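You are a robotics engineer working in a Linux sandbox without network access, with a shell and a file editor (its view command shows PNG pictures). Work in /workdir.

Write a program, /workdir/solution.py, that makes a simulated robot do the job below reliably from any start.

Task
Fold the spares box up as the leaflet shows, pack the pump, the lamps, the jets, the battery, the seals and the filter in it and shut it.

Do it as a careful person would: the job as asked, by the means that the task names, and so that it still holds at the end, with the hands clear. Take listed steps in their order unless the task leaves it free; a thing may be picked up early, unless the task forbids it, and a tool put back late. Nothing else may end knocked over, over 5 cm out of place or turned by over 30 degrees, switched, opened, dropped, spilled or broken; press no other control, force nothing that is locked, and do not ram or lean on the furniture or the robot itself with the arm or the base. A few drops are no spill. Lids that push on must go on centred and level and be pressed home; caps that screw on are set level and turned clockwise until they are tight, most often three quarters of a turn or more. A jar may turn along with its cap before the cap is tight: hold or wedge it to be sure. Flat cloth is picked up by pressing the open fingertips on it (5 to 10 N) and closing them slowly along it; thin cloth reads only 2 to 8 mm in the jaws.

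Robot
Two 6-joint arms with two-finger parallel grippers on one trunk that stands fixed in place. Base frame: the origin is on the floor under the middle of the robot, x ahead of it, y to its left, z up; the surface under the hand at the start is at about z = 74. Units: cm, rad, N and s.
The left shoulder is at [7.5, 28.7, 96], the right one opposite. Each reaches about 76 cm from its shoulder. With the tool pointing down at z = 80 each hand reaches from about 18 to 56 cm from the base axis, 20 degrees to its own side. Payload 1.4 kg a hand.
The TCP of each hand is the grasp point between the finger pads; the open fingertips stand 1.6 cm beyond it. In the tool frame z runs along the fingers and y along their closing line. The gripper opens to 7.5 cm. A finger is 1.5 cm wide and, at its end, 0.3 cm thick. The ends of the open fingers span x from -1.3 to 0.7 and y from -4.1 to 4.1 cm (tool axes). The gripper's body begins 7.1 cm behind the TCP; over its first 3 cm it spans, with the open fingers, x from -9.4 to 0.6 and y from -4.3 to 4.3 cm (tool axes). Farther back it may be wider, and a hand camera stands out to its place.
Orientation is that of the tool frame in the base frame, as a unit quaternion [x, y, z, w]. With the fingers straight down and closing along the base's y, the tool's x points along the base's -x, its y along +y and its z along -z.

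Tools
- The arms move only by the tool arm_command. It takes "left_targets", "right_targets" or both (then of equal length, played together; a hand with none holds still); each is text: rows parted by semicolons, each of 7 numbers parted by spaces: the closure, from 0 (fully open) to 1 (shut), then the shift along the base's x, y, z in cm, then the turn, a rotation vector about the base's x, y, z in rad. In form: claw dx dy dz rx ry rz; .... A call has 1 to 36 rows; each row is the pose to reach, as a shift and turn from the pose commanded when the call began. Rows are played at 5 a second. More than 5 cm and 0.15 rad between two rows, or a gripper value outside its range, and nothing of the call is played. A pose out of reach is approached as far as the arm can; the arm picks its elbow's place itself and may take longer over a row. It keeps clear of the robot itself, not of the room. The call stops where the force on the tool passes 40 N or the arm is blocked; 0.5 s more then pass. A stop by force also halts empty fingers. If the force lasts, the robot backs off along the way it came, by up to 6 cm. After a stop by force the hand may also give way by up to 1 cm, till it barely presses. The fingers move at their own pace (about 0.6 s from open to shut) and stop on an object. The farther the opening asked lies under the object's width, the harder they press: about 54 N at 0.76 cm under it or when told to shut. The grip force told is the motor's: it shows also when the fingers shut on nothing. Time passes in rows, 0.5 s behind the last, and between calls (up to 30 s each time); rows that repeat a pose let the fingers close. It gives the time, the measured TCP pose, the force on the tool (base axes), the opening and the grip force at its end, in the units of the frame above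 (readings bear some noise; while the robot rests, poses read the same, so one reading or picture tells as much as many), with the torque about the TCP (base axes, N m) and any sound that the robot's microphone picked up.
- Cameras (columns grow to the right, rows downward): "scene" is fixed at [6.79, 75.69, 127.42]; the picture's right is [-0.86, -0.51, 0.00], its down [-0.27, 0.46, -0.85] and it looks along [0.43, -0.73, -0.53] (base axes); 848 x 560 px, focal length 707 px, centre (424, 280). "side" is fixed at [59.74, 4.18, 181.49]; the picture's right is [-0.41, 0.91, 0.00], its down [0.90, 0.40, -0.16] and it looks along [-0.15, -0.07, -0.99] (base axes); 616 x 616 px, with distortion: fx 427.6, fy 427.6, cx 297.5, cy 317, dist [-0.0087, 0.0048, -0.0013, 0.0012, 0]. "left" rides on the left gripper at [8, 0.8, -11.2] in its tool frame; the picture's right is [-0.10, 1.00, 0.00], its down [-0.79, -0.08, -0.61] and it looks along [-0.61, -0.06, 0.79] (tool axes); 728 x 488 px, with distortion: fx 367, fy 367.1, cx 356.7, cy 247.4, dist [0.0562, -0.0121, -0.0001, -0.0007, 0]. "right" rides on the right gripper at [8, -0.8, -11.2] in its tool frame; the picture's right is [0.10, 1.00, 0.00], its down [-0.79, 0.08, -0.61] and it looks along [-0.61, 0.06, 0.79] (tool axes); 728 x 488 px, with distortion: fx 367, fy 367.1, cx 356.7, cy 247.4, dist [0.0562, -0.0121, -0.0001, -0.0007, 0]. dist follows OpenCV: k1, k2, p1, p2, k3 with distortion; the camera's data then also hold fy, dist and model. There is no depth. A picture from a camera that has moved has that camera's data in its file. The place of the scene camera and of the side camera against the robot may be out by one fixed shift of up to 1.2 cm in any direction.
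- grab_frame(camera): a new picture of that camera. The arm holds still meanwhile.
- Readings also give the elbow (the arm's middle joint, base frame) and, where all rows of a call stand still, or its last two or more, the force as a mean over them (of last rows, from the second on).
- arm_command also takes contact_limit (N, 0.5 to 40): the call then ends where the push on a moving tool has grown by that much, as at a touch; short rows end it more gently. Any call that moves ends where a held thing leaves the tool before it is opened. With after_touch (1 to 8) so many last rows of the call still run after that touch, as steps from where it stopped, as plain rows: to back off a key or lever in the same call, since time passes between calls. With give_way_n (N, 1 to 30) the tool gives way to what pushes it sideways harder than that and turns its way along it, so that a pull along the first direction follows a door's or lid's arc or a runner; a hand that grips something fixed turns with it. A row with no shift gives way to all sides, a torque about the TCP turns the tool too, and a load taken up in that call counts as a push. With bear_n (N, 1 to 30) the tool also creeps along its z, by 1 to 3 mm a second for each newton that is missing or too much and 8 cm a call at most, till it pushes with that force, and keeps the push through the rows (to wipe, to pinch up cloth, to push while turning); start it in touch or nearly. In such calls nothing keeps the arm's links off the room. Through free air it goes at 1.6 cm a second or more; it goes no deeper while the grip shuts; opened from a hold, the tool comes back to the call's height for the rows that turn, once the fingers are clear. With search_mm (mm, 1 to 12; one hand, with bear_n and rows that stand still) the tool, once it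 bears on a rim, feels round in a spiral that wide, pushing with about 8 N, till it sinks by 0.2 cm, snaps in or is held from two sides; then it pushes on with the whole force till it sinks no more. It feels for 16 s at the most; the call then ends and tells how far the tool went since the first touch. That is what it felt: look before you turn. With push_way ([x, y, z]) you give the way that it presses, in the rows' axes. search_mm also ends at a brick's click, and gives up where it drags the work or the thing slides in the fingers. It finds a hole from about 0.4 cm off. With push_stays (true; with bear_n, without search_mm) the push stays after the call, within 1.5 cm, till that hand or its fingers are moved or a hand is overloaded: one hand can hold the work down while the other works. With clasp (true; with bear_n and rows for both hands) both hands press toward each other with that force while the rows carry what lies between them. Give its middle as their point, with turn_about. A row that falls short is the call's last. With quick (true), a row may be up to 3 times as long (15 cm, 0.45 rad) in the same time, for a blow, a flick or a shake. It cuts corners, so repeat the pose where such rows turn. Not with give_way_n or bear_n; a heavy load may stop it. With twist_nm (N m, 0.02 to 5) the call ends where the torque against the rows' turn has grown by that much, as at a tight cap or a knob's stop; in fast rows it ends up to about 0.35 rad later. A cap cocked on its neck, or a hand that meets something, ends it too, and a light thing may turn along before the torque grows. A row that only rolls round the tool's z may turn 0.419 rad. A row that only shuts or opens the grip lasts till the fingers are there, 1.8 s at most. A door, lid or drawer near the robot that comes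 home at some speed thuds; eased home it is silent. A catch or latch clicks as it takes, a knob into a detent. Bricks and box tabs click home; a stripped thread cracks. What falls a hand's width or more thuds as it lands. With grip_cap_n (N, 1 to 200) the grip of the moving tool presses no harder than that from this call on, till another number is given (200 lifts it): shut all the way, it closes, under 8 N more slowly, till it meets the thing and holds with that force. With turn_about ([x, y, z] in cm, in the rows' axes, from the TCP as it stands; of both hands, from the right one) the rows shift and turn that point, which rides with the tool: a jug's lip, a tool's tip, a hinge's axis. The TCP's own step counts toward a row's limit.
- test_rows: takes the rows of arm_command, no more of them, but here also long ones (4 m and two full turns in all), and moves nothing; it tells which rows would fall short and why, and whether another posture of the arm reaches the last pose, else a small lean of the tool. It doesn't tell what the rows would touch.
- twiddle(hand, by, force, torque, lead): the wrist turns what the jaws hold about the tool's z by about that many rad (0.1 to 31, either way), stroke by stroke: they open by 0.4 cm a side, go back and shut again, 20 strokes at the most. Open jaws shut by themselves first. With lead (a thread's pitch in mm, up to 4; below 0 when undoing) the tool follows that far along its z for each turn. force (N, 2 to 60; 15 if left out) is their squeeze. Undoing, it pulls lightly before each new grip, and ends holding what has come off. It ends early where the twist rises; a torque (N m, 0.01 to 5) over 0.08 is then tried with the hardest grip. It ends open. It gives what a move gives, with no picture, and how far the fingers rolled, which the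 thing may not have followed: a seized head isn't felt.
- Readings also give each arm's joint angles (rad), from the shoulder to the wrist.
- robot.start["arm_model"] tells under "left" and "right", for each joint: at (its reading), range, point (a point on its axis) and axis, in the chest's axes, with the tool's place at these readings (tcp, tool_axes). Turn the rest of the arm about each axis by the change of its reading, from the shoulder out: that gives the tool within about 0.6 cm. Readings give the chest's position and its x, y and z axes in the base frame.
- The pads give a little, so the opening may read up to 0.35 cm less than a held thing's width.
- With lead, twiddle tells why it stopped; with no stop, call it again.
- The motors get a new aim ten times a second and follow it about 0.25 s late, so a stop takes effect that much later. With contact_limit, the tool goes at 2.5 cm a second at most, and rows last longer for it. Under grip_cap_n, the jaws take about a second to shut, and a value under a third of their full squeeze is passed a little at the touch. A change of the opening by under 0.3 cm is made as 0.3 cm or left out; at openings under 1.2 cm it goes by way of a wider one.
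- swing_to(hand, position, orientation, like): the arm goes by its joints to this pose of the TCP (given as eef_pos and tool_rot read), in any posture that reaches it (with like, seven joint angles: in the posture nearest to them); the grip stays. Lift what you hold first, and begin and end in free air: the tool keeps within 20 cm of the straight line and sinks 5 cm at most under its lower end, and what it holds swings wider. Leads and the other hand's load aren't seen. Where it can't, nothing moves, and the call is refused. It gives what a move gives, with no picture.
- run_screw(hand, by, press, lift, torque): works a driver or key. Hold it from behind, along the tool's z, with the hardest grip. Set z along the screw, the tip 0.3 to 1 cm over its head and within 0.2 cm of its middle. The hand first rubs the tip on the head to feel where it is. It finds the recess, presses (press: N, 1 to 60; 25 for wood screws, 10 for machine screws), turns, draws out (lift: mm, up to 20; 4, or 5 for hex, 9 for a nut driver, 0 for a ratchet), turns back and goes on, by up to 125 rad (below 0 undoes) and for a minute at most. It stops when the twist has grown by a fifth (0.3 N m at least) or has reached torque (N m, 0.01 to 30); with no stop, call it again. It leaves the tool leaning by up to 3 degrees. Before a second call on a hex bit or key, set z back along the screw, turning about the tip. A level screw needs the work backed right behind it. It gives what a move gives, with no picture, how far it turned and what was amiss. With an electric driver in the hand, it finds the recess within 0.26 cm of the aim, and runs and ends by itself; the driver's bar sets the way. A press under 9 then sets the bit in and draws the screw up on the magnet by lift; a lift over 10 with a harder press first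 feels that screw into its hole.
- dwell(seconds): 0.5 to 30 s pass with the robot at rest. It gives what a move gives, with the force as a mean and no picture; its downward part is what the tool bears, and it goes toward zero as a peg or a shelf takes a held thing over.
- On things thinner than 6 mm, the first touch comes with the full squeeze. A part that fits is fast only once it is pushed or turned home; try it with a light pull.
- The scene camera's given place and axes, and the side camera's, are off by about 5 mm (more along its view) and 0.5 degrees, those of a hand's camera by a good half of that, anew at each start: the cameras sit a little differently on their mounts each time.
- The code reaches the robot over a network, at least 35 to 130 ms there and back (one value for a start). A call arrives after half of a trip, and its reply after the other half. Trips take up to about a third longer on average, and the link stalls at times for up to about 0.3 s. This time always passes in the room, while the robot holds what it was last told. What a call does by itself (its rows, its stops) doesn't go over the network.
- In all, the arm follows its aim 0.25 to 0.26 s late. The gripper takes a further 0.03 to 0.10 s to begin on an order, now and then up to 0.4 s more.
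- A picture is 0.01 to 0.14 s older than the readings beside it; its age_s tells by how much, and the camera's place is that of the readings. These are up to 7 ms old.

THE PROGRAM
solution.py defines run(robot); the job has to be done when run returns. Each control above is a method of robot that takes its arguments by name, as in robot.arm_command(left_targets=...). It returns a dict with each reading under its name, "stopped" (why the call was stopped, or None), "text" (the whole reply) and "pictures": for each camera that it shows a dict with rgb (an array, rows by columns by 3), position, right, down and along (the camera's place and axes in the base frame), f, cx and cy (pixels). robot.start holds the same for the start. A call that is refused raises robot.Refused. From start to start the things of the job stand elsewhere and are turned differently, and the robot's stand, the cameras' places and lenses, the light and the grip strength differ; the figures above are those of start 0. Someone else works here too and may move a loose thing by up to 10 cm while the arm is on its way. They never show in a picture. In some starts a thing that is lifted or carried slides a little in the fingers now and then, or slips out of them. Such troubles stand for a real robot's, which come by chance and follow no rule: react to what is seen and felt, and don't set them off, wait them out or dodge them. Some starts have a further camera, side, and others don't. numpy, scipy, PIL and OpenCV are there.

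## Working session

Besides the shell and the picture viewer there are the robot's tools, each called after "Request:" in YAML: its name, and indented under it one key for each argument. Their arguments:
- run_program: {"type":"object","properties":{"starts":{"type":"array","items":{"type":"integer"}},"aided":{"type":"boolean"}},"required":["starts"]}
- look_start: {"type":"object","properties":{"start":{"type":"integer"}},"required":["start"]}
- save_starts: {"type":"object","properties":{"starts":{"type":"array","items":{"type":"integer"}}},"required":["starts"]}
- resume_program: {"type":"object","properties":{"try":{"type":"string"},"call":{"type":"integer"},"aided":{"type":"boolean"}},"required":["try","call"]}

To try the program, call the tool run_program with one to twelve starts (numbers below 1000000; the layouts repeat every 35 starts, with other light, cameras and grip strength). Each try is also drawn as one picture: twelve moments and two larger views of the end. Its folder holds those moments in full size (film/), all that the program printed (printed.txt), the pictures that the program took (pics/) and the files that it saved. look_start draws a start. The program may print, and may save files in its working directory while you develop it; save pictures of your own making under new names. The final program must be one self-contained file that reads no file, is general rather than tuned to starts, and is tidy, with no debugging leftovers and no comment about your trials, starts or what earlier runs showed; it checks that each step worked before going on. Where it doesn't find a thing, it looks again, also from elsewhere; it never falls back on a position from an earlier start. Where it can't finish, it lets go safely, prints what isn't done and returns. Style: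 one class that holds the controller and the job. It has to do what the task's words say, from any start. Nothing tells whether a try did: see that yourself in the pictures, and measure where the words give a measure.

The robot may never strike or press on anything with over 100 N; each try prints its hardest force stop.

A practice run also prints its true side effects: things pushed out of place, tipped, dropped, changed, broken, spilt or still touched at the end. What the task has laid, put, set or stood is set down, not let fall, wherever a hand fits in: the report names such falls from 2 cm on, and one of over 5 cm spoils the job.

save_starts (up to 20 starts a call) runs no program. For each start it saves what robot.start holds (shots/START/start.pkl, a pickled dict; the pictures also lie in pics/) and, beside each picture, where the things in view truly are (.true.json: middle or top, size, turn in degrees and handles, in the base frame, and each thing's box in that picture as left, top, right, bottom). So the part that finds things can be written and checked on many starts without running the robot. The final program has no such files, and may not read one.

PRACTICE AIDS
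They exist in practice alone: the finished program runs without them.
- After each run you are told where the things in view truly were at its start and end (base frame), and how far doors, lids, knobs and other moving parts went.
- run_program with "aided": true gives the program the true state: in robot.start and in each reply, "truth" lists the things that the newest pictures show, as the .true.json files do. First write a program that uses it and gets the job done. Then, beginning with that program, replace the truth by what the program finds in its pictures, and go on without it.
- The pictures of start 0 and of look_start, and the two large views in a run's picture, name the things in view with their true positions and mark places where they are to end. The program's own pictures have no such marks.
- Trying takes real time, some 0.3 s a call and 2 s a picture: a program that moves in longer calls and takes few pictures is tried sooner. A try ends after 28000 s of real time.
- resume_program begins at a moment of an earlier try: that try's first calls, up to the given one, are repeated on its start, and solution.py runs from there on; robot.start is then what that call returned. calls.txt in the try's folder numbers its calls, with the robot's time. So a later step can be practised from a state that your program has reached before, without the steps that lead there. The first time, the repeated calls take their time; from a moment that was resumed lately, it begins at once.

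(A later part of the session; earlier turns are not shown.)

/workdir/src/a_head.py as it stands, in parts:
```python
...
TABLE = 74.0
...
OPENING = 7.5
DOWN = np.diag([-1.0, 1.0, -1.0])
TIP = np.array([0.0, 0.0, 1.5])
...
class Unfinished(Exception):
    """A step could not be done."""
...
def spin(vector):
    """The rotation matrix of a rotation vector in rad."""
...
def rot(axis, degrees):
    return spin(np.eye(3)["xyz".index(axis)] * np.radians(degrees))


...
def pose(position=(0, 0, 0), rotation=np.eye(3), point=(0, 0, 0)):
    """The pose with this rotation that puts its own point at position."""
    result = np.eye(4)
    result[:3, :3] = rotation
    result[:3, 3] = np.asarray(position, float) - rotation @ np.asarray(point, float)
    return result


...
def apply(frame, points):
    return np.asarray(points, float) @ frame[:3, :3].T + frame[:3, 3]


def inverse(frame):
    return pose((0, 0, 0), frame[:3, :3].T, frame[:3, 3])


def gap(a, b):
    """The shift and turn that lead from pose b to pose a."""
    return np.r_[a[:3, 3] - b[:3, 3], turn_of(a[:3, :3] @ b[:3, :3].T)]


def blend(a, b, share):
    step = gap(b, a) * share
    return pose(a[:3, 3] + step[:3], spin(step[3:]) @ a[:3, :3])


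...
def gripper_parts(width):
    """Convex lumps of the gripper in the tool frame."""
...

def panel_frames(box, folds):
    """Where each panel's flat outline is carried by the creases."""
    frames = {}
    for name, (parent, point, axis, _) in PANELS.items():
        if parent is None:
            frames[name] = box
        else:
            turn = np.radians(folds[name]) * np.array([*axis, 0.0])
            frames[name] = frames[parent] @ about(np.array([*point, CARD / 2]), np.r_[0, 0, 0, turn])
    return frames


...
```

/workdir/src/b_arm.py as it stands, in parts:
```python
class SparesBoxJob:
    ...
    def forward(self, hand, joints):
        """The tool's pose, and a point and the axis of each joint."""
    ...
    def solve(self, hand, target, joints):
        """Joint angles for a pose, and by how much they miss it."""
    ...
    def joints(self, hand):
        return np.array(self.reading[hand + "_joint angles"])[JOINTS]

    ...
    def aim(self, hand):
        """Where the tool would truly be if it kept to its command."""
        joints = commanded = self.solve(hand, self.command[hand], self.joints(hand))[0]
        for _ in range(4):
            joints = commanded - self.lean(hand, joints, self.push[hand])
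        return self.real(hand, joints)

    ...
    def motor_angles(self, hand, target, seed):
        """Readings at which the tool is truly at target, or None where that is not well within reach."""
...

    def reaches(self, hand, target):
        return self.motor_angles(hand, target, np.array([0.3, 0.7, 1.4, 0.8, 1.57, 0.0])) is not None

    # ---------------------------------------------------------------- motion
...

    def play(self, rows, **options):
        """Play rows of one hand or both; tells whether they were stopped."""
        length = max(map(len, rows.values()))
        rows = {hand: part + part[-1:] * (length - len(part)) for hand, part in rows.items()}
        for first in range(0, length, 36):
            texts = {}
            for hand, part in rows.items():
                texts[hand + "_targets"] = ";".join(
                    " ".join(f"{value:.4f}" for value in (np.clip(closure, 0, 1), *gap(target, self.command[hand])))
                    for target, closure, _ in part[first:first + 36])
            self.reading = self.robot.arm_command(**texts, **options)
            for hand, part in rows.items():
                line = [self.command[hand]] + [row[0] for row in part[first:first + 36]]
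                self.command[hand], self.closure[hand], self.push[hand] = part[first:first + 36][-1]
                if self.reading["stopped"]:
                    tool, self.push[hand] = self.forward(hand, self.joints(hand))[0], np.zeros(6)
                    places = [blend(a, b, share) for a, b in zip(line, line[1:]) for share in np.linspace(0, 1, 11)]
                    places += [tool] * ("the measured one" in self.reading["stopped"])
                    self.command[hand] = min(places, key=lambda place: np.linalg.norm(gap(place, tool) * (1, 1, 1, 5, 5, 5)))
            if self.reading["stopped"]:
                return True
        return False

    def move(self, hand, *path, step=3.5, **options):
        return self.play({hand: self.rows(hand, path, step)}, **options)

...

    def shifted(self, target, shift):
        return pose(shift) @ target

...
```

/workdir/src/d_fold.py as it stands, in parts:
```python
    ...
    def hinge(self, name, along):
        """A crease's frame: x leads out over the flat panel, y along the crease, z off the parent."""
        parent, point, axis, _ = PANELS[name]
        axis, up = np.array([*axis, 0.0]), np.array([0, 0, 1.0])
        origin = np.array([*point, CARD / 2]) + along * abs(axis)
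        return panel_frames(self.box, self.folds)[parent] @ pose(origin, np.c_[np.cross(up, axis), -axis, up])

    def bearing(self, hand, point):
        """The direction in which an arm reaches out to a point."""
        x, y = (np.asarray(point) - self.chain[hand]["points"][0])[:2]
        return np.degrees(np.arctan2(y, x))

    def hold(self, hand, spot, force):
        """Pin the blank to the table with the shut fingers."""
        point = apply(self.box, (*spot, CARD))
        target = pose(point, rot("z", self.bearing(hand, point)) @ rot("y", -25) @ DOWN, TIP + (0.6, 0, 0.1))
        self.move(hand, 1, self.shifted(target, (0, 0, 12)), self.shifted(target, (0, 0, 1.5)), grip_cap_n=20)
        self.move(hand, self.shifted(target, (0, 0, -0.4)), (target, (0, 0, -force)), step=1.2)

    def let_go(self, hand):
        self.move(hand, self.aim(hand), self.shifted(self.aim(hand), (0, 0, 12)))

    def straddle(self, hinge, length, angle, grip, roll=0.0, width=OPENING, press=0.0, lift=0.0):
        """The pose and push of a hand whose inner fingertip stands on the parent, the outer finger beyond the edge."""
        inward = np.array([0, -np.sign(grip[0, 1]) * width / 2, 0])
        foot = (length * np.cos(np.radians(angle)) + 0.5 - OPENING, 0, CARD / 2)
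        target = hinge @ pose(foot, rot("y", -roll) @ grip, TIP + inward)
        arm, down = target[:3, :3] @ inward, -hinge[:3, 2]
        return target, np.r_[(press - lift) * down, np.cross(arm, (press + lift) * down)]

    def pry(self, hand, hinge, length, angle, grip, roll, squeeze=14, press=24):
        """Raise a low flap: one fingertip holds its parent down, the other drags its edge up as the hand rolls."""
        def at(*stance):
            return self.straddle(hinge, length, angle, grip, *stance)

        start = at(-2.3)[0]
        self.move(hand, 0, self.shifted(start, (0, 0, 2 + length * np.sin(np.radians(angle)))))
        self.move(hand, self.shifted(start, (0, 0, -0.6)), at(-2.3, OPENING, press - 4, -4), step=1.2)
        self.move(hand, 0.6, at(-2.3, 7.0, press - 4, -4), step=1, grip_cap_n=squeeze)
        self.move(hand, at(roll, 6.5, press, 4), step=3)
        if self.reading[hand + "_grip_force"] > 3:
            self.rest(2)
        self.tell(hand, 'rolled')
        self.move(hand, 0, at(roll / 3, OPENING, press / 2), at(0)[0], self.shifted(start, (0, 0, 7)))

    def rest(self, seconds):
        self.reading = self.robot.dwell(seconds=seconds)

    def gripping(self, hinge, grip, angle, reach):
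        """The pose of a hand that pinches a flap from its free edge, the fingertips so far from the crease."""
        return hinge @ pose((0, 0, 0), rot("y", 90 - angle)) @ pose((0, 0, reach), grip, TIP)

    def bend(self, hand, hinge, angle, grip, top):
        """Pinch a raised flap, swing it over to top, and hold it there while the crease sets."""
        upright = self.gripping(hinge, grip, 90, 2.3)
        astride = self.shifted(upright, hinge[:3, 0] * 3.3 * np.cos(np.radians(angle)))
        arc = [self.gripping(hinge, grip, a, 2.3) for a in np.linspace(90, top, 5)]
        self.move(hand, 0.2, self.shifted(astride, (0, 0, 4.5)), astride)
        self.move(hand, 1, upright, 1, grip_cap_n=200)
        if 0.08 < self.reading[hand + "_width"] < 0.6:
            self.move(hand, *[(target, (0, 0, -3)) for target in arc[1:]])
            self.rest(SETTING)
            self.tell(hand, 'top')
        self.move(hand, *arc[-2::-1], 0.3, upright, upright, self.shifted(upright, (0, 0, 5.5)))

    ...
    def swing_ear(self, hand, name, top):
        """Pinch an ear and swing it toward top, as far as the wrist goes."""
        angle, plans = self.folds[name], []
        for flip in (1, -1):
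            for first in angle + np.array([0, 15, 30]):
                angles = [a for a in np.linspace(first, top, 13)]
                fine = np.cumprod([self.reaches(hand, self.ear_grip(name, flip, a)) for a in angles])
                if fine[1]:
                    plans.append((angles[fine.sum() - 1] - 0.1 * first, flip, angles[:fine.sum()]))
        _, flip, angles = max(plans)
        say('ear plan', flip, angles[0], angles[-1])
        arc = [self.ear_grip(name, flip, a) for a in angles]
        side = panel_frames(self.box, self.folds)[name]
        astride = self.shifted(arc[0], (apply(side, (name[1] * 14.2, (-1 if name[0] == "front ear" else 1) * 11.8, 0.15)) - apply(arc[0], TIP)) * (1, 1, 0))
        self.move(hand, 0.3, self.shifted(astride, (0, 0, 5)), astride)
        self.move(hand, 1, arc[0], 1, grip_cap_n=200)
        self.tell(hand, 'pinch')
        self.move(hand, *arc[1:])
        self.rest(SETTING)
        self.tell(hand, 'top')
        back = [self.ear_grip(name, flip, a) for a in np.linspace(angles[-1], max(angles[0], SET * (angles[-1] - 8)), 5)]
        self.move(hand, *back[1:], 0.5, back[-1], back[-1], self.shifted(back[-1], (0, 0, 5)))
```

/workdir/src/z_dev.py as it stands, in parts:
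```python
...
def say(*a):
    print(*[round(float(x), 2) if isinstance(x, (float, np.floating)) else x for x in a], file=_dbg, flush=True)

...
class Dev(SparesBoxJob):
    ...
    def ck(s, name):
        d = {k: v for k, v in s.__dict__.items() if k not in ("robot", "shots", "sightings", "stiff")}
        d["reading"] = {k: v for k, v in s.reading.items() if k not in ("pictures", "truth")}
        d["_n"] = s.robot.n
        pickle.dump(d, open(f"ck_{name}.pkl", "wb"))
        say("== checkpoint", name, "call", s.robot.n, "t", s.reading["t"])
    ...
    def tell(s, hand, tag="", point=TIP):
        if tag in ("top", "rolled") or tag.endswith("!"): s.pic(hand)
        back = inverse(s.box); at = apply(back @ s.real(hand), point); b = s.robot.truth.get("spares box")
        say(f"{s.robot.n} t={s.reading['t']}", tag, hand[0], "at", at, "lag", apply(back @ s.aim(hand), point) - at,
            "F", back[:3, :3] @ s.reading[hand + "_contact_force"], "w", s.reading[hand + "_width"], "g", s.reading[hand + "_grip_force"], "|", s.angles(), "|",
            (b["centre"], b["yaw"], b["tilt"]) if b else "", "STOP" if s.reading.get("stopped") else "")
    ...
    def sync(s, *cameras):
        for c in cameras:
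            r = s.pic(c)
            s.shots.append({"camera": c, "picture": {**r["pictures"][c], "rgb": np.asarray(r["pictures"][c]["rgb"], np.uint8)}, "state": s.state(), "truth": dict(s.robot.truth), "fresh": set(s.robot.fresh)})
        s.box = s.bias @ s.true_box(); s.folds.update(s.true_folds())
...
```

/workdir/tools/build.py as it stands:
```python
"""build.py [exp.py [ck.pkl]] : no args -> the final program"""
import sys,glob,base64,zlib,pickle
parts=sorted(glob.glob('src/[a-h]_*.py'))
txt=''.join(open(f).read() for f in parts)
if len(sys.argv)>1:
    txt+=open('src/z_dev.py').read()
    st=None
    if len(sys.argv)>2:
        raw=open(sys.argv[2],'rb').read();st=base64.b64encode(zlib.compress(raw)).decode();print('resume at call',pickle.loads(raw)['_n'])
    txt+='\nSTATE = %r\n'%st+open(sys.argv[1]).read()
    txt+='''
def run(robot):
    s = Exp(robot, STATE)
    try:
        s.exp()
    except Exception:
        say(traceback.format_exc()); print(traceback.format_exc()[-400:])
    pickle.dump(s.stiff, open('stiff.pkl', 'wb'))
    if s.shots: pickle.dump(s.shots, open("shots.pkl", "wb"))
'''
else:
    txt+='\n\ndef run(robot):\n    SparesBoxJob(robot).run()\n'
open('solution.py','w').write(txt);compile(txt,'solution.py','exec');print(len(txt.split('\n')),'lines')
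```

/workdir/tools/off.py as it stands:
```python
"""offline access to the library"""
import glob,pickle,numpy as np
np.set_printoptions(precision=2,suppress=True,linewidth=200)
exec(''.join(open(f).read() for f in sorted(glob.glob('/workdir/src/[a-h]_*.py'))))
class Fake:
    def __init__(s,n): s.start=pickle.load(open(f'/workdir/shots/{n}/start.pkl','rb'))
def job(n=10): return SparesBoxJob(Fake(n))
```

```bash
cd /workdir; cat $(ls -d runs/*|tail -1)/dbg.txt | cut -c1-1530
```

```text
   ! 118 right hand would fall short: row 1 (row 1: the arm would meet the robot's body; short by 9.7 cm and 0.0 rad; no clear posture reaches the last pose from here)
{'stopped': None, 'text': "right hand would fall short: row 1 (row 1: the arm would meet the robot's body; short by 9.7 cm and 0.0 rad; no clear posture reaches the last pose from here)", 'right hand would fall short': "row 1 (row 1: the arm would meet the robot's body; short by 9.7 cm and 0.0 rad; no clear posture reaches the last pose from here)", 'truth': [{'name': 'spares box', 'centre': [33.6, 4.0, 74.2], 'size': [20.3, 16.3, 0.3], 'yaw': -10.0, 'tilt': 0, 'foot_top_z': [74.0, 74.3]}, {'name': 'pump', 'centre': [64.8, 42.1, 75.0], 'size': [5.0, 3.6, 2.0], 'yaw': -92.0, 'tilt': 0, 'foot_top_z': [74.0, 76.0]}, {'name': 'spares box inside', 'top': [33.7, 4.2, 74.3], 'size': [17.6, 12.6], 'yaw': -10.0}, {'name': 'lamps', 'centre': [21.8, 36.0, 74.8], 'size': [5.6, 4.0, 1.7], 'yaw': 100.0, 'tilt': 0, 'foot_top_z': [74.0, 75.7]}, {'name': 'jets', 'centre': [48.6, 41.2, 74.9], 'size': [5.2, 2.6, 1.8], 'yaw': -56.0, 'tilt': 0, 'foot_top_z': [74.0, 75.8]}, {'name': 'battery', 'centre': [47.7, -23.5, 75.0], 'size': [7.0, 2.2, 2.0], 'yaw': -49.0, 'tilt': 0, 'foot_top_z': [74.0, 76.0]}, {'name': 'seals', 'centre': [22.6, -26.4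, 74.8], 'size': [4.4, 3.4, 1.7], 'yaw': 124.0, 'tilt': 0, 'foot_top_z': [74.0, 75.7]}, {'name': 'filter', 'centre': [32.2, -39.1, 75.0], 'size': [4.6, 2.4, 2.1], 'yaw': -131.0, 'tilt': 0, 'foot_top_z': [74.0, 76.1]}, {'name': 'spares box right front ear', 'centre': [39.9, -5.3, 77.3], 'handles': [[37.6, -5.2, 77.3]], 'moves': 'turns', 'axis': [-0.18, 0.03, -0.98], 'pivot': [42.8, -5.5, 76.
122 t=262.6 held! r at [0.26 3.4  0.96] lag [-0.03  0.04 -0.32] F [-0.01  1.22  2.6 ] w 0.0 g 32.4 | F+=84 fr=1 S+=79 | ([33.6, 4.0, 74.1], -10.0, 0) 
124 t=263.9 drag! r at [1.09 2.39 0.89] lag [ 0.18 -0.79 -0.25] F [-0.84  1.88  4.  ] w 0.0 g 32.0 | F+=84 S+=79 | ([33.7, 3.8, 74.1], -10.0, 0) 
126 t=265.1 drag! r at [1.93 0.79 0.84] lag [ 0.38 -1.04 -0.19] F [-1.81  1.61  3.5 ] w 0.0 g 32.2 | F+=84 S+=79 | ([33.8, 3.5, 74.1], -10.0, 0) 
128 t=266.4 drag! r at [ 3.05 -1.08  0.82] lag [ 0.29 -1.02 -0.18] F [-0.98  5.01  4.3 ] w 0.0 g 32.1 | F+=84 S+=79 | ([33.9, 3.3, 74.1], -10.0, 0) 
130 t=268.2 free! r at [ 3.15 -2.26 12.4 ] lag [0.19 0.16 0.24] F [-0.27  0.36 -1.1 ] w 0.0 g 32.2 | F+=84 S+=79 | ([33.9, 3.3, 74.1], -10.0, 0) 
134 t=271.5 held! r at [-0.03  3.24  0.74] lag [ 0.25  0.16 -0.12] F [-1.25 -2.15 11.7 ] w 0.0 g 32.4 | F+=84 S+=79 | ([33.9, 3.3, 74.1], -10.0, 0) 
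136 t=273.0 drag! r at [0.77 2.05 0.62] lag [ 0.45 -0.55 -0.03] F [-2.17  4.8   9.1 ] w 0.0 g 32.0 | F+=84 S+=79 | ([34.0, 3.2, 74.1], -10.0, 0) 
138 t=274.2 drag! r at [1.65 0.88 0.66] lag [ 0.61 -1.22 -0.07] F [-1.66  4.79  8.8 ] w 0.0 g 31.9 | F+=84 S+=79 | ([34.1, 2.9, 74.1], -10.0, 0) 
140 t=275.5 drag! r at [ 2.98 -1.32  0.6 ] lag [ 0.31 -0.87 -0.01] F [-2.68  4.81  8.3 ] w 0.0 g 32.8 | F+=84 S+=79 | ([34.2, 2.5, 74.1], -10.0, 0) 
142 t=277.5 free! r at [ 3.03 -2.06 12.26] lag [ 0.27 -0.13  0.34] F [-0.93 -0.47 -0.3 ] w 0.0 g 32.1 | F+=84 S+=79 | ([34.2, 2.5, 74.1], -10.0, 0) 
{'stopped': None, 'text': "t: 277.5\nleft_eef_pos: [30.24, 36.49, 91.8]\nleft_tool_rot: [0.009, 1.0, 0.006, 0.003]\nleft_contact_force: [-0.9, -0.6, -0.1]\nleft_moment: [0.01, 0.01, 0.0]\nleft_width: 0.03\nleft_grip_force: 0.0\nleft_joint angles: [-0.215, 0.105, 0.0, 1.963, 1.065, 1.581, -0.232]\nleft_elbow: [10.68, 31.01, 122.3]\nright_eef_pos: [36.24, 0.2, 87.68]\nright_tool_rot: [-0.422, 0.882, 0.11, 0.177]\nright_contact_force: [-1.0, -0.3, -0.3]\nright_moment: [0.04, -0.01, -0.01]\nright_width: 0.0\nright_grip_force: 32.1\nright_joint angles: [0.757, 0.447, 0.0, 1.702, 0.585, 1.471, -0.115]\nright_elbow: [15.7, -20.81, 119.79]\nright joints allow a turn about the tool's z of: [2.269, -1.92]\nchest position: [-0.01, -0.01, 96.0]\nchest axes: [[1.0, 0.0, 0.0], [0.0, 1.0, 0.0], [0.0, 0.0, 1.0]]", 't': 277.5, 'left_eef_pos': [30.24, 36.49, 91.8], 'left_tool_rot': [0.009, 1.0, 0.006, 0.003], 'left_contact_force': [-0.9, -0.6, -0.1], 'left_moment': [0.01, 0.01, 0.0], 'left_width': 0.03, 'left_grip_force': 0.0, 'left_joint angles': [-0.215, 0.105, 0.0, 1.963, 1.065, 1.581, -0.232], 'left_elbow': [10.68, 31.01, 122.3], 'right_eef_pos': [36.24, 0.2, 87.68], 'right_tool_rot': [-0.422, 0.882, 0.11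, 0.177], 'right_contact_force': [-1.0, -0.3, -0.3], 'right_moment': [0.04, -0.01, -0.01], 'right_width': 0.0, 'right_grip_force': 32.1, 'right_joint angles': [0.757, 0.447, 0.0, 1.702, 0.585, 1.471, -0.115], 'right_elbow': [15.7, -20.81, 119.79], "right joints allow a turn about the tool's z of": [2.269, -1.92], 'ches
```

```bash
cd /workdir
python3 - <<'EOF'
p='/workdir/src/b_arm.py';t=open(p).read()
t=t.replace('''                if self.reading["stopped"]:
                    tool, self.push[hand] = self.forward(hand, self.joints(hand))[0], np.zeros(6)
''','''                if hand + " hand out of reach" in self.reading["text"]:
                    self.command[hand], self.push[hand] = self.forward(hand, self.joints(hand))[0], np.zeros(6)
                elif self.reading["stopped"]:
                    tool, self.push[hand] = self.forward(hand, self.joints(hand))[0], np.zeros(6)
''')
t=t.replace('''        return self.motor_angles(hand, target, np.array([0.3, 0.7, 1.4, 0.8, 1.57, 0.0])) is not None
''','''        body = apply(target, BODY)
        if ((body[:, 0] < 17.6) & (body[:, 2] > 83.5) & (body[:, 2] < 93.5)).any():
            return False
        return self.motor_angles(hand, target, np.array([0.3, 0.7, 1.4, 0.8, 1.57, 0.0])) is not None
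''')
open(p,'w').write(t)
p='/workdir/src/a_head.py';t=open(p).read()
t=t.replace('''def panel_frames(box, folds):''','''BODY = np.vstack([part[:, None] + share * (part - part[:, None]) for part in gripper_parts(OPENING)
                  for share in (0.25, 0.5, 1.0) if len(part) == 8]).reshape(-1, 3)


def panel_frames(box, folds):''')
open(p,'w').write(t)
EOF
cat >> src/d_fold.py <<'EOF'

    def carry(self, hand, name, grip, goal):
        """Slide the box to goal by a wall that stands."""
        upright = self.gripping(self.hinge(name, 0), grip, self.folds[name], 2.3)
        self.move(hand, 0.3, self.shifted(upright, (0, 0, 5.5)), upright)
        self.move(hand, 1, grip_cap_n=200)
        there = goal @ inverse(self.box) @ upright
        self.move(hand, there, step=2)
        self.move(hand, 0.3, there, there, self.shifted(there, (0, 0, 5.5)))
        self.box = goal
EOF
cat > exp/x9.py <<'EOF'
class Exp(Dev):
    def exp(s):
        h='right';s.sync(h)
        s.move('left',pose((30,36,92),DOWN))
        s.move(h,s.box@pose((10,0,9),rot('z',90)@DOWN,TIP))
        s.carry(h,('side',1),rot('z',90)@DOWN,pose((37.5,1,74)));s.sync(h);s.tell(h,'carried')
        N=('side',-1);G=rot('z',-90)@DOWN
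        s.move(h,s.box@pose((-12,-4,9),rot('z',90)@DOWN,TIP))
        for k in range(7):
            s.sync(h);a=s.folds[N];s.tell(h,'free');H=s.hinge(N,-4)
            if a>76:break
            if a<40: s.pry(h,H,5.3,a,G,18 if a<3.5 else 42)
            else: s.bend(h,H,a,G,136)
        s.ck('side2')
        s.hold('left',(0,18),12);s.tell('left','held')
        N=('front ear',-1)
        for k in range(3):
            if s.folds[N]>84:break
            s.swing_ear(h,N,152);s.sync(h);s.tell(h,'free')
        s.let_go('left');s.sync('scene');s.ck('ear2')
EOF
python3 tools/build.py exp/x9.py runs/028_start10/ck_ear1.pkl
```

```text
resume at call 115
878 lines
```

Request:
resume_program:
  try: "runs/028_start10"
  call: 115
  aided: true

```text
start 10: the program ran to its end; ended at 258 s after 2 calls; force stops 0; side effects: none; picture: runs/030_start10/film.png
truly, at the start (base frame, cm): spares box middle [34.9, 1.3, 74.1], turned -9.0 degrees; pump middle [64.8, 42.1, 75.0], turned -92.0 degrees; spares box inside top [34.9, 1.5, 74.3], turned -9.0 degrees; lamps middle [21.8, 36.0, 74.8], turned 100.0 degrees; jets middle [48.6, 41.2, 74.9], turned -56.0 degrees; battery middle [47.7, -23.5, 75.0], turned -49.0 degrees; seals middle [22.6, -26.4, 74.8], turned 124.0 degrees; filter middle [32.2, -39.1, 75.0], turned -131.0 degrees; spares box left back ear middle [23.9, 13.9, 74.1], turned to 0.0 degrees (shut 90.0, open 0.0); spares box back wall middle [36.5, 12.0, 74.1], turned to -0.0 degrees (shut 90.0, open 0.0); spares box left lid wing middle [26.5, 24.3, 74.1], turned to 0.0 degrees (shut 90.0, open 0.0); spares box lid middle [38.1, 22.2, 74.1], turned to 0.0 degrees (shut 90.0, open 0.0); spares box left side middle [22.2,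 3.3, 74.1], turned to 0.0 degrees (shut 90.0, open 0.0); spares box lid flap middle [39.6, 32.0, 74.1], turned to 0.0 degrees (shut 90.0, open 0.0); spares box right back ear middle [49.2, 10.0, 74.1], turned to 0.0 degrees (shut 90.0, open 0.0); spares box right lid wing middle [49.7, 20.8, 74.1], turned to 0.0 degrees (shut 90.0, open 0.0)
truly, at the end (base frame, cm): spares box middle [33.6, 4.0, 74.2], turned -10.0 degrees; pump middle [64.8, 42.1, 75.0], turned -92.0 degrees; spares box inside top [33.7, 4.2, 74.3], turned -10.0 degrees; lamps middle [21.8, 36.0, 74.8], turned 100.0 degrees; jets middle [48.6, 41.2, 74.9], turned -56.0 degrees; battery middle [47.7, -23.5, 75.0], turned -49.0 degrees; seals middle [22.6, -26.4, 74.8], turned 124.0 degrees; filter middle [32.2, -39.1, 75.0], turned -131.0 degrees; spares box right front ear middle [39.9, -5.3, 77.3], turned to 84.2 degrees (shut 90.0, open 0.0); spares box front wall middle [31.8, -6.7, 74.2], turned to 0.7 degrees (shut 90.0, open 0.0); spares box right side middle [44.1, 2.2, 76.8], turned to 79.2 degrees (shut 90.0, open 0.0); spares box wall top middle [31.3, -9.6, 74.2], turned to -0.1 degrees (shut 90.0, open 0.0); spares box inner wall middle [30.8, -12.5, 74.2], turned to -0.0 degrees (shut 90.0, open 0.0); spares box lid flap middle [38.9, 34.5, 74.2], turned to 0.1 degrees (shut 90.0, open 0.0); spares box right back ear middle [46.0, 12.8, 76.8], turned to -0.3 degrees (shut 90.0, open 0.0); spares box left lid wing middle [25.7, 27.1, 74.2], turned to 0.3 degrees (shut 90.0, open 0.0)
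truly, parts that move: spares box left back ear turns from 90 (shut) to 0 (open) degrees: 0 at the start, 0 to 0 on the way, 0 at the end; spares box back wall turns from 90 (shut) to 0 (open) degrees: -0 at the start, -0.6 to -0 on the way, -0.6 at the end; spares box left lid wing turns from 90 (shut) to 0 (open) degrees: 0 at the start, 0 to 0.3 on the way, 0.3 at the end; spares box lid turns from 90 (shut) to 0 (open) degrees: 0 at the start, 0 to 0.4 on the way, 0.4 at the end; spares box left side turns from 90 (shut) to 0 (open) degrees: 0 at the start, 0 to 0 on the way, 0 at the end; spares box lid flap turns from 90 (shut) to 0 (open) degrees: 0 at the start, 0 to 0.1 on the way, 0.1 at the end; spares box right back ear turns from 90 (shut) to 0 (open) degrees: 0 at the start, -0.3 to 0 on the way, -0.3 at the end; spares box right lid wing turns from 90 (shut) to 0 (open) degrees: 0 at the start, 0 to 0 on the way, 0 at the end
~~~~~~^^^^^^^^^^^^^^^^^^^^^^^^^^^^^^^^^^^^^^^^^^^^^
  File "solution.py", line 376, in move
    return self.play({hand: self.rows(hand, path, step)}, **options)
                            ~~~~~~~~~^^^^^^^^^^^^^^^^^^
  File "solution.py", line 342, in rows
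    raise Unfinished(f"the {hand} hand can't reach {np.round(target[:3, 3])}")
<run_path>.Unfinished: the right hand can't reach [43.  2. 84.]
```

```bash
cd /workdir; cat $(ls -d runs/*|tail -1)/dbg.txt | cut -c1-230
```

```text
Traceback (most recent call last):
  File "solution.py", line 873, in run
    s.exp()
    ~~~~~^^
  File "solution.py", line 853, in exp
    s.move(h,s.box@pose((10,0,9),rot('z',90)@DOWN,TIP))
    ~~~~~~^^^^^^^^^^^^^^^^^^^^^^^^^^^^^^^^^^^^^^^^^^^^^
  File "solution.py", line 376, in move
    return self.play({hand: self.rows(hand, path, step)}, **options)
                            ~~~~~~~~~^^^^^^^^^^^^^^^^^^
  File "solution.py", line 342, in rows
    raise Unfinished(f"the {hand} hand can't reach {np.round(target[:3, 3])}")
<run_path>.Unfinished: the right hand can't reach [43.  2. 84.]
```

```bash
cd /workdir; python3 - <<'EOF'
p='/workdir/src/b_arm.py';t=open(p).read()
a=t.index('    def reaches(');b=t.index('    def play(')
t=t[:a]+'''    def posture(self, hand, target):
        return self.motor_angles(hand, target, np.array([0.3 if hand == "right" else -0.3, 0.7, 1.4, 0.8, 1.57, 0.0]))

    def reaches(self, hand, target):
        body = apply(target, BODY)
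        if ((body[:, 0] < 17.6) & (body[:, 2] > 83.5) & (body[:, 2] < 93.5)).any():
            return False
        return self.posture(hand, target) is not None

    def bearing(self, hand, point):
        """The direction in which an arm reaches out to a point."""
        x, y = (np.asarray(point) - self.chain[hand]["points"][0])[:2]
        return np.degrees(np.arctan2(y, x))

    def above(self, hand, target, rise):
        """The pose so much higher, leaning outward or drawn in as far as the arm's reach asks."""
        tip = apply(target, TIP) + (0, 0, rise)
        outward = rot("z", self.bearing(hand, tip))[:, 0]
        for lean in (0, 4, 8, 12, 17, 23, 30, 40, -8, -16):
            for back in (0, 0.2 * rise):
                result = pose(tip - back * outward, spin(np.radians(lean) * np.cross(outward, (0, 0, 1))) @ target[:3, :3], TIP)
                if self.reaches(hand, result):
                    return result
        raise Unfinished(f"the {hand} hand can't get above {np.round(target[:3, 3])}")

    # ---------------------------------------------------------------- motion

    def rows(self, hand, path, step):
        """Commands and closures along a path of true poses.

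        A number in the path sets the closure. A pose may be paired with a force that the fingertips
        are to exert there: the soft joints are then aimed that much beyond it."""
        here, closure, push = self.aim(hand), self.closure[hand], self.push[hand]
        joints = self.solve(hand, self.command[hand], self.joints(hand))[0]
        joints = joints - self.lean(hand, joints, push)
        rows = []
        for entry in path:
            if np.isscalar(entry):
                closure = entry
                continue
            target, force = (entry[0], np.r_[entry[1], 0, 0, 0][:6]) if isinstance(entry, tuple) else (entry, np.zeros(6))
            change = np.linalg.norm((force - push) / (1, 1, 1, 24, 24, 24))
            way = self.way(hand, here, joints, target, step, change)
            for k, joints in enumerate(way, 1):
                exerted = push + k / len(way) * (force - push)
                rows.append((self.forward(hand, joints + self.lean(hand, joints, exerted))[0], closure, exerted))
            here, push = target, force
        if not rows or np.isscalar(path[-1]):
            rows += [(rows[-1][0] if rows else self.command[hand], closure, push)] * 2
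        return rows

    def way(self, hand, here, joints, target, step, change):
        """Joint angles row by row: along the straight line where the arm can follow it, else by the joints."""
        def shares(shift, turn):
            count = int(np.ceil(max(1, (shift + 0.25 * change) / step, turn / min(0.125, 0.06 * step) + change / 4)))
            return np.arange(1, count + 1) / count

        straight = [joints]
        for share in shares(*np.linalg.norm(gap(target, here).reshape(2, 3), axis=1)):
            if straight[-1] is not None:
                straight.append(self.motor_angles(hand, blend(here, target, share), straight[-1]))
        if straight[-1] is not None:
            return straight[1:]
        goal = self.posture(hand, target)
        if goal is None:
            raise Unfinished(f"the {hand} hand can't reach {np.round(target[:3, 3])}")
        poses = [self.forward(hand, joints + share * (goal - joints))[0] for share in np.linspace(0, 1, 11)]
        pace = 10 * np.max([np.linalg.norm(gap(a, b).reshape(2, 3), axis=1) for a, b in zip(poses, poses[1:])], 0)
        return [joints + share * (goal - joints) for share in shares(*pace)]

'''+t[b:]
t=t.replace('''    def shifted(self''','''    def travel(self, hand, target, closure, *then, height=12.0):
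        """Go to target over the top of everything on the table."""
        here = self.aim(hand)
        rises = [TABLE + height - apply(place, TIP)[2] for place in (here, target)]
        near = np.linalg.norm(gap(here, target) * (1, 1, 0, 6, 6, 6)) < 7
        path = [] if near else [self.above(hand, place, rise) for place, rise in zip((here, target), rises) if rise > 1]
        if rises[0] > 1 and not near:
            return self.move(hand, path[0], closure, *path[1:], target, *then)
        return self.move(hand, closure, *path, target, *then)

    def shifted(self''')
open(p,'w').write(t)
p='/workdir/src/d_fold.py';t=open(p).read()
a=t.index('    def bearing(');b=t.index('    def hold(')
t=t[:a]+t[b:]
t=t.replace('''        self.move(hand, 1, self.shifted(target, (0, 0, 12)), self.shifted(target, (0, 0, 1.5)), grip_cap_n=20)
''','''        self.travel(hand, self.shifted(target, (0, 0, 1.5)), 0.97)
''')
t=t.replace("self.move(hand, self.aim(hand), self.shifted(self.aim(hand), (0, 0, 12)))","self.move(hand, self.aim(hand), self.above(hand, self.aim(hand), 12))")
t=t.replace("self.move(hand, 0, self.shifted(start, (0, 0, 2 + length * np.sin(np.radians(angle)))))","self.travel(hand, self.shifted(start, (0, 0, 2 + length * np.sin(np.radians(angle)))), 0)")
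t=t.replace("self.shifted(start, (0, 0, 7))","self.above(hand, start, 7)")
t=t.replace("self.move(hand, 0.2, self.shifted(astride, (0, 0, 4.5)), astride)","self.travel(hand, self.above(hand, astride, 4.5), 0.2, astride)")
t=t.replace("self.shifted(upright, (0, 0, 5.5)))","self.above(hand, upright, 5.5))")
t=t.replace("self.move(hand, 0.3, self.shifted(astride, (0, 0, 5)), astride)","self.travel(hand, self.above(hand, astride, 4), 0.3, astride)")
t=t.replace("self.shifted(back[-1], (0, 0, 5))","self.above(hand, back[-1], 5)")
t=t.replace("self.move(hand, 0.3, self.shifted(upright, (0, 0, 5.5)), upright)","self.travel(hand, self.above(hand, upright, 4.5), 0.3, upright)")
t=t.replace("self.shifted(there, (0, 0, 5.5))","self.above(hand, there, 5.5)")
t=t.replace("upright = self.gripping(self.hinge(name, 0), grip, self.folds[name], 2.3)","upright = self.gripping(self.hinge(name, -4), grip, 90, 2.3)")
open(p,'w').write(t)
EOF
sed -i "/s.move(h,s.box@pose((10,0,9)/d; /s.move(h,s.box@pose((-12,-4,9)/d" exp/x9.py
python3 tools/build.py exp/x9.py runs/028_start10/ck_ear1.pkl
```

```text
resume at call 115
917 lines
```

Request:
resume_program:
  try: "runs/028_start10"
  call: 115
  aided: true

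```text
start 10: the program ran to its end; ended at 293 s after 25 calls; force stops 0; side effects: spares box is still touched; spares box left side is still touched; picture: runs/031_start10/film.png
truly, at the start (base frame, cm): spares box middle [34.9, 1.3, 74.1], turned -9.0 degrees; pump middle [64.8, 42.1, 75.0], turned -92.0 degrees; spares box inside top [34.9, 1.5, 74.3], turned -9.0 degrees; lamps middle [21.8, 36.0, 74.8], turned 100.0 degrees; jets middle [48.6, 41.2, 74.9], turned -56.0 degrees; battery middle [47.7, -23.5, 75.0], turned -49.0 degrees; seals middle [22.6, -26.4, 74.8], turned 124.0 degrees; filter middle [32.2, -39.1, 75.0], turned -131.0 degrees; spares box left back ear middle [23.9, 13.9, 74.1], turned to 0.0 degrees (shut 90.0, open 0.0); spares box back wall middle [36.5, 12.0, 74.1], turned to -0.0 degrees (shut 90.0, open 0.0); spares box left lid wing middle [26.5, 24.3, 74.1], turned to 0.0 degrees (shut 90.0, open 0.0); spares box lid middle [38.1, 22.2, 74.1], turned to 0.0 degrees (shut 90.0, open 0.0); spares box left side middle [22.2, 3.3, 74.1], turned to 0.0 degrees (shut 90.0, open 0.0); spares box lid flap middle [39.6, 32.0, 74.1], turned to 0.0 degrees (shut 90.0, open 0.0); spares box right back ear middle [49.2, 10.0, 74.1], turned to 0.0 degrees (shut 90.0, open 0.0); spares box right lid wing middle [49.7, 20.8, 74.1], turned to 0.0 degrees (shut 90.0, open 0.0)
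truly, at the end (base frame, cm): spares box middle [37.6, 1.6, 74.1], turned 0.0 degrees; pump middle [64.8, 42.1, 75.0], turned -92.0 degrees; spares box inside top [37.6, 1.8, 74.3], turned 0.0 degrees; lamps middle [21.8, 36.0, 74.8], turned 100.0 degrees; jets middle [48.6, 41.2, 74.9], turned -56.0 degrees; battery middle [47.7, -23.5, 75.0], turned -49.0 degrees; seals middle [22.6, -26.4, 74.8], turned 124.0 degrees; filter middle [32.2, -39.1, 75.0], turned -131.0 degrees; spares box left side middle [25.1, 1.6, 75.3], turned to 26.4 degrees (shut 90.0, open 0.0); spares box left front ear middle [25.1, -9.1, 75.4], turned to 0.6 degrees (shut 90.0, open 0.0); spares box front wall middle [37.6, -9.2, 74.2], turned to 0.3 degrees (shut 90.0, open 0.0); spares box left back ear middle [25.1, 12.4, 75.3], turned to 0.4 degrees (shut 90.0, open 0.0); spares box wall top middle [37.6, -12.2, 74.2], turned to -0.1 degrees (shut 90.0, open 0.0); spares box inner wall middle [37.6, -15.2, 74.2], turned to -0.0 degrees (shut 90.0, open 0.0); spares box back wall middle [37.6, 12.4, 74.2], turned to 0.1 degrees (shut 90.0, open 0.0); spares box lid flap middle [37.7, 32.6, 74.2], turned to 0.1 degrees (shut 90.0, open 0.0)
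truly, parts that move: spares box left back ear turns from 90 (shut) to 0 (open) degrees: 0 at the start, 0 to 0.5 on the way, 0.4 at the end; spares box back wall turns from 90 (shut) to 0 (open) degrees: -0 at the start, -0.6 to 0.1 on the way, 0.1 at the end; spares box left lid wing turns from 90 (shut) to 0 (open) degrees: 0 at the start, 0 to 0.3 on the way, 0.3 at the end; spares box lid turns from 90 (shut) to 0 (open) degrees: 0 at the start, 0 to 0.4 on the way, 0.4 at the end; spares box left side turns from 90 (shut) to 0 (open) degrees: 0 at the start, 0 to 58.7 on the way, 26.4 at the end; spares box lid flap turns from 90 (shut) to 0 (open) degrees: 0 at the start, 0 to 0.1 on the way, 0.1 at the end; spares box right back ear turns from 90 (shut) to 0 (open) degrees: 0 at the start, -0.3 to 0 on the way, -0.3 at the end; spares box right lid wing turns from 90 (shut) to 0 (open) degrees: 0 at the start, 0 to 0 on the way, 0 at the end
rn self.play({hand: self.rows(hand, path, step)}, **options)
                            ~~~~~~~~~^^^^^^^^^^^^^^^^^^
  File "solution.py", line 358, in rows
    way = self.way(hand, here, joints, target, step, change)
  File "solution.py", line 381, in way
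    raise Unfinished(f"the {hand} hand can't reach {np.round(target[:3, 3])}")
<run_path>.Unfinished: the right hand can't reach [28. -2. 78.]
```

```bash
cd /workdir; cat $(ls -d runs/*|tail -1)/dbg.txt | cut -c1-230
```

```text
122 t=267.1 carried r at [ 9.58 -4.7   7.62] lag [ 0.03 -0.23  0.33] F [2.95 2.75 0.  ] w 5.28 g 0.1 | F+=84 S+=79 | ([37.2, 1.5, 74.2], -1.0, 0) 
123 t=267.1 free r at [ 9.58 -4.7   7.62] lag [ 0.03 -0.23  0.33] F [2.95 2.75 0.  ] w 5.28 g 0.1 | F+=84 S+=79 | ([37.2, 1.5, 74.2], -1.0, 0) 
128 t=275.8 rolled r at [-11.59  -3.83   1.17] lag [ 0.01 -0.2   0.14] F [-0.8  -0.11 18.8 ] w 5.17 g 0.0 | F+=84 S+?=79 S-=7 F-=1 | ([37.3, 1.5, 74.1], -1.0, 0) 
130 t=278.5 free r at [-12.35  -4.1    6.98] lag [0.05 0.1  0.17] F [ 1.76  2.13 -1.1 ] w 7.49 g 0.0 | F+?=84 S+?=79 S-=7 F-=1 | ([37.3, 1.5, 74.1], -1.0, 0) 
135 t=285.2 rolled r at [-11.11  -3.86   2.28] lag [0.42 0.01 0.12] F [-3.48 -1.46 19.6 ] w 5.51 g 2.4 | F+=84 S+?=79 S-=59 F-=1 | ([37.5, 1.6, 74.1], 0.0, 0) 
137 t=288.5 free r at [-12.44  -4.24   6.77] lag [-0.19  0.35  0.38] F [ 0.6 -0.8 -2.3] w 7.49 g 0.0 | F+?=84 S+?=79 S-=26 F-=1 | ([37.7, 1.6, 74.1], 0.0, 0) 
Traceback (most recent call last):
  File "solution.py", line 912, in run
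    s.exp()
    ~~~~~^^
  File "solution.py", line 899, in exp
    if a<40: s.pry(h,H,5.3,a,G,18 if a<3.5 else 42)
             ~~~~~^^^^^^^^^^^^^^^^^^^^^^^^^^^^^^^^^
  File "solution.py", line 742, in pry
    self.move(hand, at(roll, 6.5, press, 4), step=3)
    ~~~~~~~~~^^^^^^^^^^^^^^^^^^^^^^^^^^^^^^^^^^^^^^^
  File "solution.py", line 412, in move
    return self.play({hand: self.rows(hand, path, step)}, **options)
                            ~~~~~~~~~^^^^^^^^^^^^^^^^^^
  File "solution.py", line 358, in rows
    way = self.way(hand, here, joints, target, step, change)
  File "solution.py", line 381, in way
    raise Unfinished(f"the {hand} hand can't reach {np.round(target[:3, 3])}")
<run_path>.Unfinished: the right hand can't reach [28. -2. 78.]
```

```bash
cd /workdir; cat > tmp/r1.py <<'EOF'
exec(open('/workdir/tools/off.py').read())
j=job()
def T(x,y,psi,alpha,lean,flip):
    u=rot('z',psi)@np.array([1,0,0.]);ax=np.cross(u,(0,0,1))
    R0=rot('z',psi+90*flip)@rot('y',-lean)@DOWN
    R=spin(ax*np.radians(alpha-90))@R0
    p=np.array([x,y,74.15])+spin(ax*np.radians(alpha))@u*2.5
    return pose(p,R,TIP)
for psi in (180,165,150):
  print('outward',psi)
  for x in (22,26,30,34):
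    row=''
    for y in (-28,-20,-12,-4,4,12):
        best=(0,0,0)
        for flip in (-1,):
            for lean in (0,15,30,45):
                a=0
                for alpha in range(90,166,5):
                    if not j.reaches('right',T(x,y,psi,alpha,lean,flip)):break
                    a=alpha
                if a>best[0]:best=(a,flip,lean)
        row+='%4d/%2d '%best[::2]
    print(x,row)
for a in (120,135,140): print(np.degrees(j.solve('right',T(26,-12,180,a,30,-1),np.array([.3,.7,1.4,.8,1.57,0]))[0]))
EOF
python3 tmp/r1.py
```

```text
outward 180
22  150/ 0  150/ 0  145/ 0  135/ 0  125/ 0  110/ 0 
26  145/ 0  150/45  155/45  155/45  160/45  165/45 
30  135/ 0  140/30  145/45  150/45  155/45  150/45 
34  130/ 0  135/45  140/45  145/45  145/45  140/45 
outward 165
22    0/ 0    0/ 0    0/ 0    0/ 0    0/ 0    0/ 0 
26  150/45  160/45  165/45  165/45  165/30  165/30 
30  140/15  150/45  160/45  165/45  165/45  165/45 
34  135/30  145/45  150/45  160/45  165/45  165/45 
outward 150
22    0/ 0    0/ 0    0/ 0    0/ 0    0/ 0    0/ 0 
26  150/15  155/15  160/15  160/15  165/15  165/15 
30  150/45  160/45  165/45  165/30  165/30  165/30 
34  145/45  155/45  165/45  165/45  165/30  165/30 
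[ 22.89  35.95 114.7   44.6   51.01 -64.32]
[ 20.33  51.67  96.36  65.17  47.03 -70.39]
[ 19.7   57.21  89.88  72.24  46.02 -72.48]
```

```bash
cd /workdir; python3 - <<'EOF'
p='/workdir/src/a_head.py';t=open(p).read()
a=t.index('BODY = ');b=t.index('def panel_frames(')
t=t[:a]+'''def filled(part):
    """Points on and in a convex lump."""
    return np.unique(np.vstack([part[:, None] + share * (part - part[:, None]) for share in (0.25, 0.5)]).reshape(-1, 3), axis=0)


BODY = np.vstack([filled(part) for part in gripper_parts(OPENING)])
HOUSING = np.vstack([gripper_parts(OPENING)[k] for k in (0, 1, -1)])


'''+t[b:]
open(p,'w').write(t)
p='/workdir/src/b_arm.py';t=open(p).read()
t=t.replace('''        return self.posture(hand, target) is not None
''','''        return apply(target, HOUSING)[:, 2].min() > TABLE + 0.6 and self.posture(hand, target) is not None
''')
open(p,'w').write(t)
p='/workdir/src/d_fold.py';t=open(p).read()
t=t.replace('''    def straddle(''','''    def choose_grip(self, hand, stance, first, last, lean_cost):
        """The grip across a crease with which the hand gets farthest from first toward last, and how far."""
        best = (-np.inf, None, None)
        for lean in (0, 12, 24, 35):
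            for flip in (1, -1):
                grip = rot("z", 90 * flip) @ rot("y", -lean) @ DOWN
                if last - lean_cost * lean > best[0] and self.reaches(hand, stance(grip, first)):
                    for angle in np.arange(last, max(first, best[0] + lean_cost * lean), -3):
                        if all(self.reaches(hand, stance(grip, a)) for a in (angle, (first + angle) / 2)):
                            best = (angle - lean_cost * lean, grip, angle)
                            break
        if best[1] is None:
            raise Unfinished(f"the {hand} hand can't reach the crease")
        return best[1:]

    def straddle(''')
t=t.replace('''    def pry(self, hand, hinge, length, angle, grip, roll, squeeze=14, press=24):''','''    def pry(self, hand, hinge, length, angle, roll, squeeze=14, press=24):''')
t=t.replace('''        start = at(-2.3)[0]
''','''        grip, roll = self.choose_grip(hand, lambda grip, a: self.straddle(hinge, length, angle, grip, a)[0], -2.3, roll, 0.6)
        say('pry', roll, np.degrees(np.arccos(-grip[2,2])))
        start = at(-2.3)[0]
''')
t=t.replace('''    def bend(self, hand, hinge, angle, grip, top):''','''    def bend(self, hand, hinge, angle, top):''')
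t=t.replace('''        upright = self.gripping(hinge, grip, 90, 2.3)
        astride''','''        grip, top = self.choose_grip(hand, lambda grip, a: self.gripping(hinge, grip, a, 2.3), 90, top, 0.05)
        say('bend', top, np.degrees(np.arccos(-grip[2,2])))
        upright = self.gripping(hinge, grip, 90, 2.3)
        astride''')
t=t.replace('''        if self.reading[hand + "_grip_force"] > 3:
            self.rest(2)''','''        if angle > 3:
            self.rest(2)''')
open(p,'w').write(t)
EOF
sed -i 's/s.pry(h,H,5.3,a,G,/s.pry(h,H,5.3,a,/; s/s.bend(h,H,a,G,/s.bend(h,H,a,/' exp/x9.py
python3 tools/build.py exp/x9.py runs/028_start10/ck_ear1.pkl
```

```text
resume at call 115
941 lines
```

Request:
resume_program:
  try: "runs/028_start10"
  call: 115
  aided: true

```text
start 10: the program ran to its end; ended at 358 s after 56 calls; force stops 0; side effects: none; picture: runs/032_start10/film.png
truly, at the start (base frame, cm): spares box middle [34.9, 1.3, 74.1], turned -9.0 degrees; pump middle [64.8, 42.1, 75.0], turned -92.0 degrees; spares box inside top [34.9, 1.5, 74.3], turned -9.0 degrees; lamps middle [21.8, 36.0, 74.8], turned 100.0 degrees; jets middle [48.6, 41.2, 74.9], turned -56.0 degrees; battery middle [47.7, -23.5, 75.0], turned -49.0 degrees; seals middle [22.6, -26.4, 74.8], turned 124.0 degrees; filter middle [32.2, -39.1, 75.0], turned -131.0 degrees; spares box left back ear middle [23.9, 13.9, 74.1], turned to 0.0 degrees (shut 90.0, open 0.0); spares box back wall middle [36.5, 12.0, 74.1], turned to -0.0 degrees (shut 90.0, open 0.0); spares box left lid wing middle [26.5, 24.3, 74.1], turned to 0.0 degrees (shut 90.0, open 0.0); spares box lid middle [38.1, 22.2, 74.1], turned to 0.0 degrees (shut 90.0, open 0.0);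 spares box left side middle [22.2, 3.3, 74.1], turned to 0.0 degrees (shut 90.0, open 0.0); spares box lid flap middle [39.6, 32.0, 74.1], turned to 0.0 degrees (shut 90.0, open 0.0); spares box right back ear middle [49.2, 10.0, 74.1], turned to 0.0 degrees (shut 90.0, open 0.0); spares box right lid wing middle [49.7, 20.8, 74.1], turned to 0.0 degrees (shut 90.0, open 0.0)
truly, at the end (base frame, cm): spares box middle [39.7, 2.0, 74.2], turned -2.0 degrees; pump middle [64.8, 42.1, 75.0], turned -92.0 degrees; spares box inside top [39.7, 2.2, 74.3], turned -2.0 degrees; lamps middle [21.8, 36.0, 74.8], turned 100.0 degrees; jets middle [48.6, 41.2, 74.9], turned -56.0 degrees; battery middle [47.7, -23.5, 75.0], turned -49.0 degrees; seals middle [22.6, -26.4, 74.8], turned 124.0 degrees; filter middle [32.2, -39.1, 75.0], turned -131.0 degrees; spares box left front ear middle [31.7, -5.7, 77.3], turned to 86.8 degrees (shut 90.0, open 0.0); spares box left side middle [29.1, 2.4, 76.8], turned to 79.2 degrees (shut 90.0, open 0.0); spares box front wall middle [39.3, -8.8, 74.2], turned to 0.7 degrees (shut 90.0, open 0.0); spares box wall top middle [39.2, -11.8, 74.2], turned to -0.0 degrees (shut 90.0, open 0.0); spares box lid middle [40.5, 23.1, 74.1], turned to 0.0 degrees (shut 90.0, open 0.0); spares box inner wall middle [39.1, -14.7, 74.3], turned to 0.0 degrees (shut 90.0, open 0.0); spares box back wall middle [40.1, 12.9, 74.2], turned to -0.0 degrees (shut 90.0, open 0.0); spares box right front ear middle [47.2, -6.4, 77.3], turned to 83.7 degrees (shut 90.0, open 0.0)
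truly, parts that move: spares box left back ear turns from 90 (shut) to 0 (open) degrees: 0 at the start, -0.3 to 0.5 on the way, -0.3 at the end; spares box back wall turns from 90 (shut) to 0 (open) degrees: -0 at the start, -1.8 to 0.2 on the way, -0 at the end; spares box left lid wing turns from 90 (shut) to 0 (open) degrees: 0 at the start, 0 to 0.3 on the way, 0.3 at the end; spares box lid turns from 90 (shut) to 0 (open) degrees: 0 at the start, 0 to 1 on the way, 0 at the end; spares box left side turns from 90 (shut) to 0 (open) degrees: 0 at the start, 0 to 134.6 on the way, 79.2 at the end; spares box lid flap turns from 90 (shut) to 0 (open) degrees: 0 at the start, 0 to 0.1 on the way, 0.1 at the end; spares box right back ear turns from 90 (shut) to 0 (open) degrees: 0 at the start, -0.3 to 0 on the way, -0.3 at the end; spares box right lid wing turns from 90 (shut) to 0 (open) degrees: 0 at the start, 0 to 0.2 on the way, 0.2 at the end
```

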